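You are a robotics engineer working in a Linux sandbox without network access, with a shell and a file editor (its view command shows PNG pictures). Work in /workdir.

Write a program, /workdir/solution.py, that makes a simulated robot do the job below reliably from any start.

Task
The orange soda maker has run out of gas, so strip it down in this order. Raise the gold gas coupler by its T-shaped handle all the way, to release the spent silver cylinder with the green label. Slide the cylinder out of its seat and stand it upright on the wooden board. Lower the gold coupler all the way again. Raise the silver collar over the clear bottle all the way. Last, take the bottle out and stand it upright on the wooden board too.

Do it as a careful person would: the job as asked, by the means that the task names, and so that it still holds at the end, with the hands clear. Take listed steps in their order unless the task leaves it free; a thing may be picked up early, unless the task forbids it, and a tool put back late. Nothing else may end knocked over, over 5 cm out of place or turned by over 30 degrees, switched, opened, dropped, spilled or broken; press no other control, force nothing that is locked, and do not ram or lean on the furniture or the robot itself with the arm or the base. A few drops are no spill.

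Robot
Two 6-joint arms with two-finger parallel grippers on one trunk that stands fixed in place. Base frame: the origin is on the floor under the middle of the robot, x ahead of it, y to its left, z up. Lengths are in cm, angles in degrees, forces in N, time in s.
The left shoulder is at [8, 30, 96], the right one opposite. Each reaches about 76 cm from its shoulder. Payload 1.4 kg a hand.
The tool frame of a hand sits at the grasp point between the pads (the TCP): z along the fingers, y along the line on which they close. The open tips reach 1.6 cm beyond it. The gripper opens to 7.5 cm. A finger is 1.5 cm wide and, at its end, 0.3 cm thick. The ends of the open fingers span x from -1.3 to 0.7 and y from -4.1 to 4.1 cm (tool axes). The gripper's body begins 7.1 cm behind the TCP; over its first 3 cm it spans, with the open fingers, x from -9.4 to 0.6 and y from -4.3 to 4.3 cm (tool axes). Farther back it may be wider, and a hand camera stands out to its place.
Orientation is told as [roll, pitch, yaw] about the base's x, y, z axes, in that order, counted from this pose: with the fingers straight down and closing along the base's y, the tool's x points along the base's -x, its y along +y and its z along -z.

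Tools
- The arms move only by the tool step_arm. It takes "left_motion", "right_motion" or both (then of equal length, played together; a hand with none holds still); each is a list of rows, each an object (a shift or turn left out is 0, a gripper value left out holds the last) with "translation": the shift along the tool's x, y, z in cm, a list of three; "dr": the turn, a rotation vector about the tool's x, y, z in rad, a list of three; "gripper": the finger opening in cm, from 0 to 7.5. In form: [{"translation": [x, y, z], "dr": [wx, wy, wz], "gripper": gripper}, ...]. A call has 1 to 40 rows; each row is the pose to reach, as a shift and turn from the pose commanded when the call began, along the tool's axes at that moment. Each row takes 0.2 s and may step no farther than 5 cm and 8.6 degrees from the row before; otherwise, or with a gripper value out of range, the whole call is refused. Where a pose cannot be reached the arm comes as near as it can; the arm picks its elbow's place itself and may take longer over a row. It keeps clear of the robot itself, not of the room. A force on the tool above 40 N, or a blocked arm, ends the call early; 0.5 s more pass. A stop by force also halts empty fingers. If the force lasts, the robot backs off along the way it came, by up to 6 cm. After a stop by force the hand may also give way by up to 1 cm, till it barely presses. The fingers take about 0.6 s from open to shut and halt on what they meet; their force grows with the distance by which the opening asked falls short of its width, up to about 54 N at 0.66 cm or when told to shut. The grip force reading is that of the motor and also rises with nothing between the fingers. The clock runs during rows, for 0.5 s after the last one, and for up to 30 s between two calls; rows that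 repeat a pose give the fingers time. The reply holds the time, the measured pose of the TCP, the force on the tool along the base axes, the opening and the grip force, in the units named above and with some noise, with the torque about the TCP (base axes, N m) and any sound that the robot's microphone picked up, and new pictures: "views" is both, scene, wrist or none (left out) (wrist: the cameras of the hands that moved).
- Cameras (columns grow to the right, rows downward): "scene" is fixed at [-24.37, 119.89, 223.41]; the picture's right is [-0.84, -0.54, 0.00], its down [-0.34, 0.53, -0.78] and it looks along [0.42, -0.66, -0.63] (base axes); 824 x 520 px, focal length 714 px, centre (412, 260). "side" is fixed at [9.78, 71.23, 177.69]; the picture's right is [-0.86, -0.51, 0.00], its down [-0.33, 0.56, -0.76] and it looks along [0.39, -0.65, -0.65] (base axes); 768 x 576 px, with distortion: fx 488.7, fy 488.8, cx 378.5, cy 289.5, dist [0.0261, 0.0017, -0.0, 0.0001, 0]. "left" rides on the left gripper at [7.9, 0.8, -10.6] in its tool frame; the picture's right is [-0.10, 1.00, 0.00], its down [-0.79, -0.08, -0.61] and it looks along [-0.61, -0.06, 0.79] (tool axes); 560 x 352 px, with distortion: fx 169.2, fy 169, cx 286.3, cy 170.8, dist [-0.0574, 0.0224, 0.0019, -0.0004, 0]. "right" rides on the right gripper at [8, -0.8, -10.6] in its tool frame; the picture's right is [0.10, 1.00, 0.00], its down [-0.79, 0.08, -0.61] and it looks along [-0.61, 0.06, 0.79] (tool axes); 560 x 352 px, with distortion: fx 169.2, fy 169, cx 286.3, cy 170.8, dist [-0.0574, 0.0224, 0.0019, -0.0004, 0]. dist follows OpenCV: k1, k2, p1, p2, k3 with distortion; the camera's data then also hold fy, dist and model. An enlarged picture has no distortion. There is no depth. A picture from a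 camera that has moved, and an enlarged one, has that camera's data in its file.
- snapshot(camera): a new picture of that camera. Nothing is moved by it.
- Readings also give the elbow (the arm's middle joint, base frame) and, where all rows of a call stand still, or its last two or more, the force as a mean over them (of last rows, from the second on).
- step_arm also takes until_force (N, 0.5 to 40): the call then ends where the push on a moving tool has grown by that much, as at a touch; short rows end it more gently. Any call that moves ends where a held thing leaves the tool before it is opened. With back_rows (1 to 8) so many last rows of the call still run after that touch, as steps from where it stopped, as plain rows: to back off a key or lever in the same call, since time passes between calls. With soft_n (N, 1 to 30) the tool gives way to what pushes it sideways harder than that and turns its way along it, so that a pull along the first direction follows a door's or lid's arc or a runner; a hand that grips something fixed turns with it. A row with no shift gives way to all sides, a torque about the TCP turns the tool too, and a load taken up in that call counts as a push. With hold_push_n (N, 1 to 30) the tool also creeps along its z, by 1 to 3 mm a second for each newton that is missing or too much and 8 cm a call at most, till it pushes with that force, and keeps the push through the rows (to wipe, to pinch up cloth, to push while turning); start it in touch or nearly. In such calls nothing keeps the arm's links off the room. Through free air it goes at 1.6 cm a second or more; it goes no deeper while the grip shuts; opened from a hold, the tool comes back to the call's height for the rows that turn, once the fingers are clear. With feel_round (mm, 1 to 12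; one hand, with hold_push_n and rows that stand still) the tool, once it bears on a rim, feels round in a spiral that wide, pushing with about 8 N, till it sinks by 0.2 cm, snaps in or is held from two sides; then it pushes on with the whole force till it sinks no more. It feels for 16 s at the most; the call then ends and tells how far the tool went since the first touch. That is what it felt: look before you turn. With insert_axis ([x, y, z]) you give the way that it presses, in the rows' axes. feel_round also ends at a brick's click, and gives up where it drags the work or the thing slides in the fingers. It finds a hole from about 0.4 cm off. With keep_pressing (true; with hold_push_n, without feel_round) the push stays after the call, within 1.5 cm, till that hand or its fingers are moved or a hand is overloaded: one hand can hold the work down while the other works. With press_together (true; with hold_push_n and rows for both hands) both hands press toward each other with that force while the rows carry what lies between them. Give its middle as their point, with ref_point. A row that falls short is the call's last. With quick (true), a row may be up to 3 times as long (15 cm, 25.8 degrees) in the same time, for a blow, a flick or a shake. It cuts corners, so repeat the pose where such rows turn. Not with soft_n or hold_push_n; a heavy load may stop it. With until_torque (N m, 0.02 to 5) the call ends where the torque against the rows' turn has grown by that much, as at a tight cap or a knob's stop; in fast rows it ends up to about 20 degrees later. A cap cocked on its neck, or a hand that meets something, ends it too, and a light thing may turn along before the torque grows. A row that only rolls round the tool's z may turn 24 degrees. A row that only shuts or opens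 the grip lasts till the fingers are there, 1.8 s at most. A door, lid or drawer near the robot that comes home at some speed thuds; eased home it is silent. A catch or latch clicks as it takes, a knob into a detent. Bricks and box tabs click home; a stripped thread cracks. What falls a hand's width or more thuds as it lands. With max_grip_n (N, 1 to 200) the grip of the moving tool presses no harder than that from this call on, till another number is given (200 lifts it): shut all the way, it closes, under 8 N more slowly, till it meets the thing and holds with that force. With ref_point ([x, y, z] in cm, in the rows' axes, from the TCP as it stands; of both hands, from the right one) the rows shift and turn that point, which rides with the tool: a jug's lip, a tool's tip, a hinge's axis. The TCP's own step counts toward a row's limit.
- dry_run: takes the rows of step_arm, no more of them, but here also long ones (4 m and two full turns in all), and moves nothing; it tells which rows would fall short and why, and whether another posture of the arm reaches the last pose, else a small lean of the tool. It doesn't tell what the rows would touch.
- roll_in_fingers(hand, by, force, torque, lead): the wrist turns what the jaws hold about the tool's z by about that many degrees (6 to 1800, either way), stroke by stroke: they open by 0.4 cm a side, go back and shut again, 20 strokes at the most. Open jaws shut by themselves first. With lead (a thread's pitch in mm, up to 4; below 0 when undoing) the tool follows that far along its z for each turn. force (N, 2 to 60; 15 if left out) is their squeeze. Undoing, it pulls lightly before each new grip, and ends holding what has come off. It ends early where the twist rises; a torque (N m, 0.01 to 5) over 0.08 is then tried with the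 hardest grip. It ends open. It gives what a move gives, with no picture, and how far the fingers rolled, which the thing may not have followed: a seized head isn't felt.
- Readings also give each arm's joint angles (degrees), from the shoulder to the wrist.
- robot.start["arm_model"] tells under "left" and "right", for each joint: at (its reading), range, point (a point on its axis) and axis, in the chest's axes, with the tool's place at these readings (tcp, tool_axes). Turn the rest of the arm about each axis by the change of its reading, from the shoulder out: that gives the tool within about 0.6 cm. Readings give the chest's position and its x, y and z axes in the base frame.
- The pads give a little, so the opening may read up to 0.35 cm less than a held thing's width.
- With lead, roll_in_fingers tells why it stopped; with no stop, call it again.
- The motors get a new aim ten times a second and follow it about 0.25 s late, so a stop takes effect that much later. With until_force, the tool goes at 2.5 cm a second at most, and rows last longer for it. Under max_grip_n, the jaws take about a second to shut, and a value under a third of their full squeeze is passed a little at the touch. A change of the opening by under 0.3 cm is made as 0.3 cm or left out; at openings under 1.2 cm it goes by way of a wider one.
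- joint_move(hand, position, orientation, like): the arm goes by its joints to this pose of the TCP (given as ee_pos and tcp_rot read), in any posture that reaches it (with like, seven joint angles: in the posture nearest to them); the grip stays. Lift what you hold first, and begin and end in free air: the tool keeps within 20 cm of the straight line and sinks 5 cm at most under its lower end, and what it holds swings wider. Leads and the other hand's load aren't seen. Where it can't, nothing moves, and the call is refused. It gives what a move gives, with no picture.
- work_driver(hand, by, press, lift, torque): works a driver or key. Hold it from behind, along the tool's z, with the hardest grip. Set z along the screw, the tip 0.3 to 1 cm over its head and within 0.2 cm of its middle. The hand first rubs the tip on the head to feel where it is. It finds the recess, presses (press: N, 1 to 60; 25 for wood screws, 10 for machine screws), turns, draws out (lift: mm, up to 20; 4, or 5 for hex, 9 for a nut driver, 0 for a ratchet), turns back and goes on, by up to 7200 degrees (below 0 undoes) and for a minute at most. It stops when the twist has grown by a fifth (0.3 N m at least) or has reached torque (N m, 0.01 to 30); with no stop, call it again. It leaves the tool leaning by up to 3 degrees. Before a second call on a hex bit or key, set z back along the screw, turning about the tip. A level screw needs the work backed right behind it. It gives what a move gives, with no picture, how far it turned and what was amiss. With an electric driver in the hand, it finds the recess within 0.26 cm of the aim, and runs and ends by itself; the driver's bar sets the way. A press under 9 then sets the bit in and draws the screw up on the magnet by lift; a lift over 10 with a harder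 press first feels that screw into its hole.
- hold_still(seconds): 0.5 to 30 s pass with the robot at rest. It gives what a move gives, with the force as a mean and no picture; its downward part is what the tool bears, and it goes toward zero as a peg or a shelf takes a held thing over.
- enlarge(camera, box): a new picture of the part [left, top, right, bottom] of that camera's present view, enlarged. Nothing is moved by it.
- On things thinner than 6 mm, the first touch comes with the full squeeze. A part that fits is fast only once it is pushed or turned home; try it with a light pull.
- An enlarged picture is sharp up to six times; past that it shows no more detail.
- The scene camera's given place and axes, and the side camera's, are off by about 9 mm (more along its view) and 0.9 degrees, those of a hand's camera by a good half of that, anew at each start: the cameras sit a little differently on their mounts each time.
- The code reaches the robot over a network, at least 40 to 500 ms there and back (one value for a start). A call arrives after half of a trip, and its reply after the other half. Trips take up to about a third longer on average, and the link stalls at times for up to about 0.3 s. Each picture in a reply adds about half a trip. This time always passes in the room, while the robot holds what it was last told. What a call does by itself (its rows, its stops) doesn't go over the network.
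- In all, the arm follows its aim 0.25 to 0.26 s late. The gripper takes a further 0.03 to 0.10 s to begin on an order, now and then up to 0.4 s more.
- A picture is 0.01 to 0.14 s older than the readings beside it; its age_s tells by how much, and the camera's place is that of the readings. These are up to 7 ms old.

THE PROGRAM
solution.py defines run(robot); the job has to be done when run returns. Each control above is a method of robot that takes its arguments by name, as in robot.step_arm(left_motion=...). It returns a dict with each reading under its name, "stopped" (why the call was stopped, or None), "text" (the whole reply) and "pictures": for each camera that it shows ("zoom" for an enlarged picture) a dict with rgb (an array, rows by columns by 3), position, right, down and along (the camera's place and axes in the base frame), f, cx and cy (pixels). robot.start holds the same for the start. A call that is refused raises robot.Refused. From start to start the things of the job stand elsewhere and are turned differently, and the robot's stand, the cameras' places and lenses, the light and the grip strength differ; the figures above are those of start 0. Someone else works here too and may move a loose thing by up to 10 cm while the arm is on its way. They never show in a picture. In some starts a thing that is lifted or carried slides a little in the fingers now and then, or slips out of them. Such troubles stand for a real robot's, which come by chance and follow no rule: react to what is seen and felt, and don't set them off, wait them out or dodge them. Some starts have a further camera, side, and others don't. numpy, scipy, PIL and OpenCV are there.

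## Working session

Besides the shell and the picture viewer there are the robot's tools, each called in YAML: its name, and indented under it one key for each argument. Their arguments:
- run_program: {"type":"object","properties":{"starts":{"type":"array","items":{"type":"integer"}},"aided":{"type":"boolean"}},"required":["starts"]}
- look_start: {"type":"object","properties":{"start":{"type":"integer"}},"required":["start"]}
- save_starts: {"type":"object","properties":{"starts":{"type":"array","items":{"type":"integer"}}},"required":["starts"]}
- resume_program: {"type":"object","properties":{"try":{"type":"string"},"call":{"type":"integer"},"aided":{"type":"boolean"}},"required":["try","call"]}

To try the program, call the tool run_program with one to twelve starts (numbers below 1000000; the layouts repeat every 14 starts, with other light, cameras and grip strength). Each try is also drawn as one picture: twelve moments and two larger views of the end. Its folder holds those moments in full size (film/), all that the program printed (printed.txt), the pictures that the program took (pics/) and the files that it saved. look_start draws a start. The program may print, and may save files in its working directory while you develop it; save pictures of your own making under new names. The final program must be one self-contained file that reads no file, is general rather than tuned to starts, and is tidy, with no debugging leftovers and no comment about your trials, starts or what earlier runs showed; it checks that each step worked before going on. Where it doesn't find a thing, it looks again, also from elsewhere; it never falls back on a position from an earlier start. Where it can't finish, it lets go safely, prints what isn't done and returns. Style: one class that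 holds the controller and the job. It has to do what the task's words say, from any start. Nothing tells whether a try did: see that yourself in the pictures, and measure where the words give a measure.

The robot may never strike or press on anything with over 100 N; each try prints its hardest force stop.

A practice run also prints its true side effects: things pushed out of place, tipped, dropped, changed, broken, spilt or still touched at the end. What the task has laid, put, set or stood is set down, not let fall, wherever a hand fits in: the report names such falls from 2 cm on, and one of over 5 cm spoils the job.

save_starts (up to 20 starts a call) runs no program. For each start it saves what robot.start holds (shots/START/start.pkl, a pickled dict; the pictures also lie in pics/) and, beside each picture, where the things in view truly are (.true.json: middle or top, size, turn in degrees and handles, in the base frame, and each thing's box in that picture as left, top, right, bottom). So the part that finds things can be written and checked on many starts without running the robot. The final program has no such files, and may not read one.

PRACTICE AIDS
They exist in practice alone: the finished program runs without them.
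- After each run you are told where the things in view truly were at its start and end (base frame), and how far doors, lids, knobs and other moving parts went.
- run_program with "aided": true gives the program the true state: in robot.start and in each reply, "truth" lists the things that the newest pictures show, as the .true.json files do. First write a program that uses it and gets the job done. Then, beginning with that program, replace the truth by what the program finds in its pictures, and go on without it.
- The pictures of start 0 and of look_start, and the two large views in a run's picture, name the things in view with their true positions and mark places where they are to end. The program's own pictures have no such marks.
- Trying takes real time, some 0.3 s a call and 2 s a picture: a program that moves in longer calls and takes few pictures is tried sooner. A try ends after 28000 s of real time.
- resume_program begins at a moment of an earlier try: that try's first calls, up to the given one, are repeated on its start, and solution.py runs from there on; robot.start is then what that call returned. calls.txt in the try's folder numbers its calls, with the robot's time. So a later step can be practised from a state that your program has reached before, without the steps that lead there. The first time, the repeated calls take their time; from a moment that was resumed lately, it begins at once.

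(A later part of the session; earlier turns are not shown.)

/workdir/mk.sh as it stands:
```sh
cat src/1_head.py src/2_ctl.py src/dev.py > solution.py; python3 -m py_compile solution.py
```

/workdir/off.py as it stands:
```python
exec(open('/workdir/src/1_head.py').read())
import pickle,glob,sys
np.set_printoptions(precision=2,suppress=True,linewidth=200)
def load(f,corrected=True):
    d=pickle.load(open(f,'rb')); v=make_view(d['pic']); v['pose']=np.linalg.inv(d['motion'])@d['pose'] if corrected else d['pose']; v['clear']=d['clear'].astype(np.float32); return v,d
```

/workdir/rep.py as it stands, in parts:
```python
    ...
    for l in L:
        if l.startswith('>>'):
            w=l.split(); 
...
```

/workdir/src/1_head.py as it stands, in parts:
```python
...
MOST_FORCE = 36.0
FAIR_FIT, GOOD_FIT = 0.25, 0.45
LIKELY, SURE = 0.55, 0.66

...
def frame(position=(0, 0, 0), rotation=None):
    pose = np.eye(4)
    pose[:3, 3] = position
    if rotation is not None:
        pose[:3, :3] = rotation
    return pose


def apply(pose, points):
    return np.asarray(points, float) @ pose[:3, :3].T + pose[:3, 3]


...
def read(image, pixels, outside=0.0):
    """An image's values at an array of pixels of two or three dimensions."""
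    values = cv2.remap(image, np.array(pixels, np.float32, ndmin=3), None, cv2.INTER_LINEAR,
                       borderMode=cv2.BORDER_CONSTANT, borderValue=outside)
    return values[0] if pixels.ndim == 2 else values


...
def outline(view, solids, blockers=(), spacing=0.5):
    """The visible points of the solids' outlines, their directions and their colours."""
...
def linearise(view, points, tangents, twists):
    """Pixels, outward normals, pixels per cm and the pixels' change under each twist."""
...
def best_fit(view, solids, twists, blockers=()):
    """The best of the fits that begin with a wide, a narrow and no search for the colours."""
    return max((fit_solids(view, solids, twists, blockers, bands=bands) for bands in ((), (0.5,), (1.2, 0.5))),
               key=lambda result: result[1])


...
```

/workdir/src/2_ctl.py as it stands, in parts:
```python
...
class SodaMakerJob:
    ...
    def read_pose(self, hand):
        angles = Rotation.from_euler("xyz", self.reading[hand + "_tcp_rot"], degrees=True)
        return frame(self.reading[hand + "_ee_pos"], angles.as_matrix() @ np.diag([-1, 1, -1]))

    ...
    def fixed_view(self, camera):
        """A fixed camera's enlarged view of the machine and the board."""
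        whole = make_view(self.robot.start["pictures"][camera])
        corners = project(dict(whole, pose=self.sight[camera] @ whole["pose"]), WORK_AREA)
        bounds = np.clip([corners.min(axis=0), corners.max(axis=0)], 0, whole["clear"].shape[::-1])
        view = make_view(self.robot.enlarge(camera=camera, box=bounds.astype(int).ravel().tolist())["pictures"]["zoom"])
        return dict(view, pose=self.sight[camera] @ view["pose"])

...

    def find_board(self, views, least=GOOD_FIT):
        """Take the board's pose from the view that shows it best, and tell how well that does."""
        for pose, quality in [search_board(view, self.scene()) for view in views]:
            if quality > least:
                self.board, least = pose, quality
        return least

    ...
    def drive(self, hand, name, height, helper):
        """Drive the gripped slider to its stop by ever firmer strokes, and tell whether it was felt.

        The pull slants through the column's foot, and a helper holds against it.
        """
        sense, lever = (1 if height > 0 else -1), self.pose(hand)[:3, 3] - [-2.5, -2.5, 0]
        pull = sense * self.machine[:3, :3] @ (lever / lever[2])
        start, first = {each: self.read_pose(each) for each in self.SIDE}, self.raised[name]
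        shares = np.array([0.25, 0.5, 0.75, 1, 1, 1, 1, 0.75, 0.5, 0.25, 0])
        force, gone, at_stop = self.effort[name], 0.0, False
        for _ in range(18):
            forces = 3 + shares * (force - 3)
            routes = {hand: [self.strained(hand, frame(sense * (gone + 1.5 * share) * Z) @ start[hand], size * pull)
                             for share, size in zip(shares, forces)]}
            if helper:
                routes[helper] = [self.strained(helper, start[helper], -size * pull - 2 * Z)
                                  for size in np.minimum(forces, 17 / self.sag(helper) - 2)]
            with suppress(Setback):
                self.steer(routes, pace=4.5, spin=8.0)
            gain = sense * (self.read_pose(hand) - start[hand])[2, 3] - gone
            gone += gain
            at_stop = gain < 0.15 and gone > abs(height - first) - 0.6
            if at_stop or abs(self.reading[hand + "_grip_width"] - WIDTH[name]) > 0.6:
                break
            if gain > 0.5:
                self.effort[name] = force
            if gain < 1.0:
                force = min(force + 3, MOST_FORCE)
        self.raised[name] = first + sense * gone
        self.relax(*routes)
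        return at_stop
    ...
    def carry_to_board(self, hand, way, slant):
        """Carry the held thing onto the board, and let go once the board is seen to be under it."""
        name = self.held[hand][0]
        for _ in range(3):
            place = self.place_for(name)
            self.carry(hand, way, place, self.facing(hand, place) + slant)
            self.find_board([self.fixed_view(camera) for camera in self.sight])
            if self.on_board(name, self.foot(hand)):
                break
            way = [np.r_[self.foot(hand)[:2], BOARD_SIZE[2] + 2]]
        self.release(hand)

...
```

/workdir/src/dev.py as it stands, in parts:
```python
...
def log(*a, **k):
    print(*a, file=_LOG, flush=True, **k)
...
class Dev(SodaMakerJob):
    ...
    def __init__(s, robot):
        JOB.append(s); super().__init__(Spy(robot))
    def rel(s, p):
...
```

View /workdir/a.png

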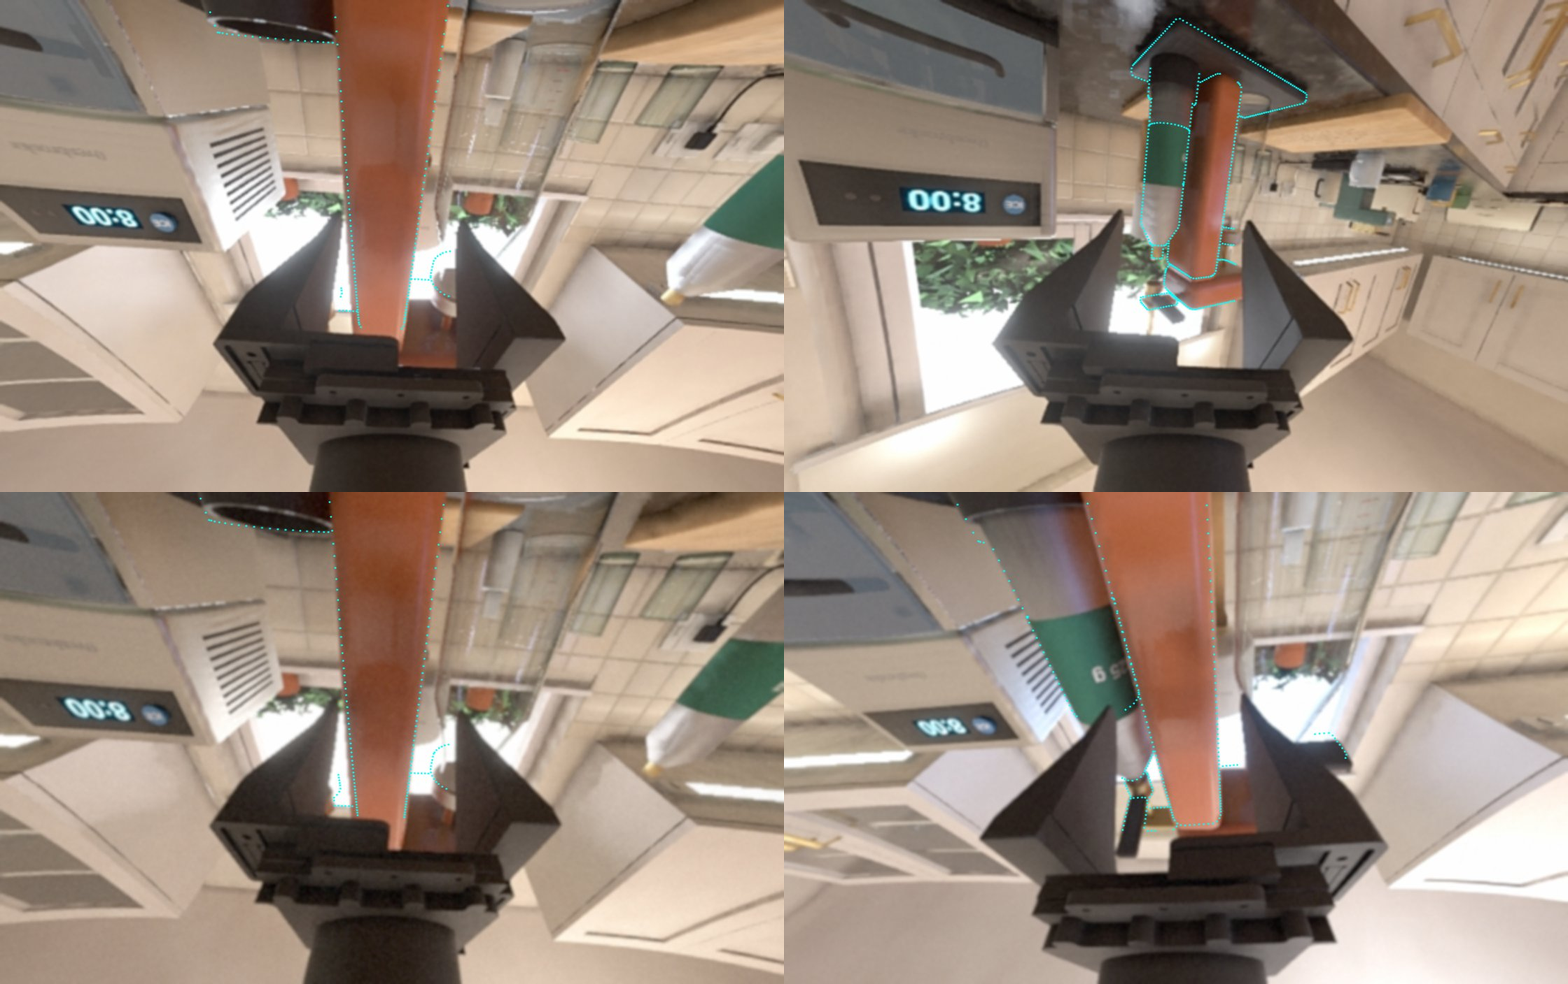

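```bash
cd /workdir && cat > t26.py <<'E'
exec(open('off.py').read())
def agree(view, solids, band):
    points, tangents, colours = outline(view, solids)
    own = colours == "orange"
    if own.sum() < 5: return 0
    pixels, normals, scale, _ = linearise(view, points[own], tangents[own], [])
    out = normals * np.maximum(band * scale, 2)[:, None]
    return np.mean(read(view["orange"], pixels - out) - read(view["orange"], pixels + out))
rng=np.random.default_rng(0)
fs=[f for f in sorted(glob.glob('runs/02[67]_*/fit*.pkl'))]
rng.shuffle(fs); good=[];bad=[]
for f in fs[:330]:
    v,d=load(f)
    if v['pose'][2,3]>50 or len(d['twists'])!=6 or len(d['solids'])<6: continue
    tcp=v['pose'][:3,3]+13*v['pose'][:3,2]
    good.append([d['share']]+[agree(v,d['solids'],b) for b in(.4,.8)])
    if good[-1][2]<.35: print(f,np.round(good[-1],2),v['pose'][:3,3].round())
    u=rng.normal(size=3)*[1,1,.2]; u*=rng.uniform(4,10)/np.linalg.norm(u)
    p=frame(u)
    m,sh=best_fit(dict(v,pose=p@v['pose']),d['solids'],d['twists'],d['blockers'])
    e=np.linalg.norm((apply(np.linalg.inv(p)@m,tcp)-tcp)[:2])
    if e>1.5: bad.append([sh]+[agree(dict(v,pose=np.linalg.inv(m)@p@v['pose']),d['solids'],b) for b in(.4,.8)])
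print(len(good),len(bad)); print('good',np.percentile(good,[0,5,25,50,75],axis=0).T); print('bad',np.percentile(bad,[25,50,75,90,95,100],axis=0).T)
E
python3 t26.py
```

```text
runs/026_start7/fit025_08.pkl [0.61 0.3  0.34] [-31. -27.  19.]
runs/026_start12/fit027_08.pkl [0.62 0.27 0.32] [-32. -28.  16.]
runs/026_start10/fit065_17.pkl [0.66 0.13 0.29] [-12. -32.  14.]
runs/027_start22/fit056_17.pkl [0.7  0.23 0.33] [-15. -30.  14.]
runs/027_start14/fit140_53.pkl [0.51 0.26 0.33] [-31.  20.  16.]
runs/027_start25/fit058_18.pkl [0.66 0.02 0.27] [ -8. -24.   8.]
runs/026_start10/fit026_08.pkl [0.53 0.22 0.29] [-33. -28.  16.]
runs/026_start13/fit218_65.pkl [0.76 0.22 0.26] [-14.  10.  14.]
runs/026_start11/fit106_35.pkl [0.69 0.17 0.31] [-11. -33.  14.]
runs/027_start25/fit021_08.pkl [0.63 0.26 0.33] [-32. -27.  18.]
runs/026_start7/fit070_18.pkl [0.67 0.2  0.29] [-10. -25.   8.]
runs/026_start8/fit231_75.pkl [0.87 0.18 0.23] [-14.  10.  14.]
runs/027_start16/fit183_65.pkl [0.68 0.27 0.28] [-15.  10.  14.]
runs/026_start11/fit084_26.pkl [0.71 0.19 0.33] [-12. -32.  15.]
runs/027_start21/fit057_18.pkl [0.7  0.16 0.33] [ -9. -23.   9.]
runs/027_start21/fit139_53.pkl [0.69 0.26 0.32] [-31.  22.  17.]
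runs/026_start12/fit071_18.pkl [0.67 0.16 0.29] [ -9. -23.   8.]
runs/027_start25/fit141_53.pkl [0.59 0.25 0.35] [-34.  23.  19.]
runs/026_start11/fit111_36.pkl [0.58 0.32 0.32] [ -7. -26.   8.]
runs/027_start22/fit181_65.pkl [0.72 0.27 0.29] [-15.   9.  15.]
runs/027_start16/fit062_18.pkl [0.75 0.16 0.3 ] [ -9. -24.   9.]
runs/027_start21/fit175_65.pkl [0.65 0.19 0.2 ] [-15.   9.  14.]
runs/026_start8/fit093_28.pkl [0.73 0.2  0.24] [-11. -23.   8.]
runs/026_start13/fit074_18.pkl [0.7  0.16 0.32] [ -9. -24.   8.]
runs/026_start11/fit065_17.pkl [0.72 0.18 0.32] [-12. -33.  14.]
179 97
good [[0.49 0.54 0.6  0.65 0.69]
 [0.02 0.18 0.32 0.4  0.46]
 [0.2  0.29 0.43 0.5  0.58]]
bad [[0.27 0.35 0.44 0.5  0.53 0.58]
 [0.   0.11 0.26 0.41 0.44 0.66]
 [0.03 0.15 0.4  0.48 0.55 0.73]]
```

```bash
cd /workdir && for d in runs/026_start10 runs/027_start14 runs/027_start25; do echo == $d; awk '/>> drive left collar/{f=1} /done drive/{f=0} f' $d/log.txt | grep -E '^[0-9]+ [0-9]+s l' | sed 's/  */ /g; s/\[ /[/g; s/cyl\[.*//; s/cp [-0-9.]* //; s/; the commanded.*one//; s/stopped in //; s/(the readings[^)]*)//' | cut -c1-200; done
```

```text
== runs/026_start10
177 296s l n11 [0.4 13.3 25.5] [-67 1 90] lag [-0.2 0.9 2.3] F[15 -2 2] w1.17 | m[68.5 -4.7]t0 y-2 col 4.5 
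178 299s l n11 [0.4 13.2 25.4] [-68 1 90] lag [-0.3 1. 2.6] F[9 -1 0] w1.17 | m[68.5 -4.9]t0 y-2 col 4.49 
179 302s l n11 [0.5 13.3 25.5] [-68 1 90] lag [-0.4 0.9 2.5] F[13 -3 2] w1.17 | m[68.6 -4.8]t0 y-2 col 4.48 
180 304s l n11 [0.5 13.3 25.5] [-67 1 90] lag [-0.3 0.9 2.6] F[8 -2 -1] w1.17 | m[68.7 -4.8]t0 y-1 col 4.48 
181 307s l n11 [0.5 13.3 26.4] [-67 0 90] lag [-0.4 0.9 1.6] F[11 -2 6] w1.17 | m[68.7 -4.8]t0 y-1 col 3.4 
182 312s l n19 [0.2 13.6 28.4] [-66 0 91] lag [-0.2 0.6 0.6] F[16 -5 6] w1.17 | m[68.7 -4.6]t0 y-1 col 1.46 
183 314s l n19 [0.2 13.5 28.4] [-67 3 90] lag [-0.3 0.7 2.5] F[-5 0 -3] w1.25 !! row 7 (left hand): the arm was blocked ['left hand out of reach, approached as far as the arm can: row 6 (row 6: the ar
184 319s l n20 [-0.2 14.1 29.8] [-66 0 90] lag [0. 0.1 1.1] F[-12 1 -6] w1.17 | m[68.5 -4. ]t0 y0 col -0.0 
185 322s l n19 [-1.1 14.5 30.4] [-66 4 90] lag [0.9 -0.3 1.9] F[10 -2 4] w1.27 !! row 11 (left hand): the arm was blocked | m[68.2 -3.5]t1 y2 col 0.01 
186 324s l n20 [-1.2 14.3 30.7] [-66 4 90] lag [0.9 -0.1 2.1] F[-5 -1 -6] w1.27 !! row 8 (left hand): the arm was blocked ['left hand out of reach, approached as far as the arm can: row 7 (row 7: the 
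187 326s l n20 [-0.8 14.5 31.4] [-66 2 90] lag [0.4 -0.2 1.7] F[3 1 0] w1.22 !! row 4 (right hand): the arm was blocked ['left hand out of reach, approached as far as the arm can: row 3 (row 3: the ar
188 328s l n20 [-0.4 14.3 30.4] [-66 2 89] lag [0.1 -0.1 3.5] F[-1 -3 -9] w1.22 !! ['left hand out of reach, approached as far as the arm can: row 3 (row 3: the arm is stretched; short by 3.2 cm and 5
189 329s l n5 [-0.5 14.2 29.9] [-66 2 89] lag [0.1 0.1 0.5] F[-6 1 -8] w1.22 | m[68.4 -3.7]t1 y2 col -0.0 
== runs/027_start14
150 300s l n11 [0.4 13.2 25.4] [-68 1 90] lag [-0. 0.7 2.1] F[5 -2 0] w1.17 | m[62.8 -4.2]t0 y-3 col 4.49 
151 303s l n11 [0.4 13.3 25.4] [-68 1 90] lag [-0.1 0.7 2.3] F[-1 -2 -2] w1.17 | m[62.8 -4.2]t0 y-3 col 4.48 
152 306s l n11 [0.4 13.3 25.3] [-67 1 90] lag [-0.1 0.6 2.3] F[6 -2 0] w1.17 | m[62.9 -4.1]t0 y-3 col 4.47 
153 309s l n11 [0.5 13.4 25.4] [-67 1 90] lag [-0.2 0.6 2.3] F[2 -2 -2] w1.17 | m[62.9 -4. ]t0 y-3 col 4.47 
154 312s l n11 [0.5 13.4 25.5] [-67 0 90] lag [-0.2 0.6 2.2] F[8 -2 0] w1.17 | m[63. -4.]t0 y-3 col 4.33 
155 315s l n11 [0.6 13.5 25.7] [-67 1 90] lag [-0.3 0.4 2.1] F[0 -1 -3] w1.18 | m[63. -3.9]t0 y-4 col 4.08 
156 319s l n19 [0.6 13.7 26.7] [-66 0 91] lag [-0.3 0.3 1.3] F[4 -2 2] w1.17 | m[63. -3.8]t0 y-4 col 3.12 
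157 324s l n19 [0.4 13.9 28.6] [-66 0 91] lag [-0.1 0.1 0.4] F[0 -2 2] w1.17 | m[62.9 -3.6]t0 y-3 col 1.09 
158 329s l n19 [0.5 14.1 29.7] [-66 0 90] lag [-0.2 -0.1 1.1] F[-12 1 -4] w1.17 | m[63. -3.3]t0 y-3 col -0.0 
159 333s l n19 [0.6 14.2 29.9] [-66 1 90] lag [-0.4 -0.2 2.1] F[0 1 0] w1.17 | m[63.1 -3.2]t1 y-3 col -0.0 
160 336s l n19 [0. 14.5 30. ] [-65 5 90] lag [0.1 -0.5 2.2] F[-12 0 -10] w1.30 !! row 11 (left hand): the arm was blocked | m[62.8 -3. ]t0 y-2 col 0.01 
161 337s l n1 [0.1 14.4 30. ] [-65 5 90] lag [-0.1 0.1 0.1] F[-6 0 -6] w1.27 | m[62.8 -3. ]t0 y-2 col 0.0 
== runs/027_start25
150 276s l n12 [0.1 13.2 25.3] [-67 0 90] lag [0. 0.8 2.3] F[0 -2 0] w1.18 | m[63.6 -4.2]t0 y-1 col 4.5 
151 279s l n11 [0.2 13.2 25.3] [-68 0 90] lag [0. 0.8 2.4] F[4 -1 0] w1.18 | m[63.7 -4.2]t0 y-1 col 4.49 
152 282s l n11 [0.2 13.2 25.3] [-68 1 90] lag [0. 0.7 2.4] F[5 -2 1] w1.18 | m[63.7 -4.2]t0 y-1 col 4.49 
153 284s l n11 [0.1 13.3 25.3] [-68 0 90] lag [0.1 0.7 2.4] F[11 -3 0] w1.17 | m[63.6 -4.2]t0 y-1 col 4.48 
154 287s l n11 [0.1 13.3 25.3] [-67 1 90] lag [0. 0.7 2.4] F[7 -2 0] w1.18 | m[63.8 -4.1]t0 y0 col 4.47 
155 290s l n11 [0.2 13.3 25.3] [-67 1 90] lag [0. 0.7 2.4] F[-6 0 -4] w1.18 | m[63.8 -4.1]t0 y0 col 4.47 
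156 294s l n19 [0. 13.3 25.7] [-67 0 90] lag [0.1 0.7 2. ] F[8 -2 2] w1.17 | m[63.7 -4.1]t0 y0 col 4.01 
157 298s l n19 [-0.7 14. 27. ] [-66 3 90] lag [0.9 0. 1.1] F[-11 0 -8] w1.26 !! row 12 (left hand): the arm was blocked | m[63.5 -3.4]t0 y2 col 2.82 
158 302s l n20 [-0.2 14. 28.1] [-66 0 90] lag [0.2 -0. 1.2] F[-8 1 -2] w1.17 | m[63.8 -3.4]t0 y1 col 1.61 
159 307s l n19 [-0.4 14. 29.6] [-66 0 90] lag [0.3 0. 1. ] F[-3 1 0] w1.17 | m[63.6 -3.4]t0 y1 col 0.13 
160 310s l n19 [-1.1 14.2 29.8] [-66 4 89] lag [1. -0.2 2.1] F[-9 -1 -10] w1.31 !! row 12 (left hand): the arm was blocked | m[63.4 -3.2]t0 y3 col -0.0 
161 312s l n20 [-1.4 14.5 30. ] [-66 4 89] lag [1.2 -0.5 2.2] F[-12 0 -8] w1.29 !! row 11 (left hand): the arm was blocked | m[63.2 -2.8]t1 y3 col -0.0 
162 315s l n20 [-1.6 14.9 30. ] [-65 5 88] lag [1.5 -0.9 2.3] F[-18 0 -12] w1.33 !! row 11 (left hand): the arm was blocked | m[63.1 -2.4]t1 y4 col -0.0 
163 316s l n1 [-1.4 14.6 30.3] [-65 4 89] lag [-0.3 0.3 -0.2] F[-2 2 -2] w1.26 | m[63.3 -2.6]t1 y4 col -0.0 
```

```bash
cd /workdir && python3 - <<'E'
p='src/2_ctl.py'; s=open(p).read()
def rep(a,b):
    global s
    assert s.count(a)==1,(s.count(a),a)
    s=s.replace(a,b)
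rep('''        force, gone, at_stop = self.effort[name], 0.0, False
''','''        force, gone, gain, at_stop = self.effort[name], 0.0, 0.0, False
''')
rep('''            gain = sense * (self.read_pose(hand) - start[hand])[2, 3] - gone
            gone += gain
            at_stop = gain < 0.15 and gone > abs(height - first) - 0.6
''','''            last_gain, gain = gain, sense * (self.read_pose(hand) - start[hand])[2, 3] - gone
            at_stop = gone > abs(height - first) - 0.6 and gain < max(0.15, last_gain / 2)
            gone += gain
''')
rep('''            self.find_board([self.fixed_view(camera) for camera in self.sight])
''','''            self.find_board([self.fixed_view(camera) for camera in self.sight], CLOSE_FIT)
''')
rep('''    def find_board(self, views, least=GOOD_FIT):''','''    def find_board(self, views, least):''')
open(p,'w').write(s)
p='src/1_head.py'; s=open(p).read()
rep("FAIR_FIT, GOOD_FIT = 0.25, 0.45\n","FAIR_FIT, GOOD_FIT, CLOSE_FIT = 0.25, 0.4, 0.55\n")
open(p,'w').write(s)
p='src/dev.py'; s=open(p).read()
rep("JOB.append(s); super()","JOB.append(s); log('cameras', list(robot.start['pictures']), np.round(robot.start['pictures']['scene']['position'])); super()")
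open(p,'w').write(s)
p='rep.py'; s=open(p).read()
rep("        if l.startswith('>>'):","        if l.startswith('cameras'): out.append(('2' if 'side' in l else '1')+'cam'+('L' if float(l.split('[')[-1].split()[1])>40 else 'R' if float(l.split('[')[-1].split()[1])<-40 else 'O'))\n        if l.startswith('>>'):")
open(p,'w').write(s)
E
sh mk.sh; python3 -c "import ast;ast.parse(open('solution.py').read())"
```

```text
(no output)
```

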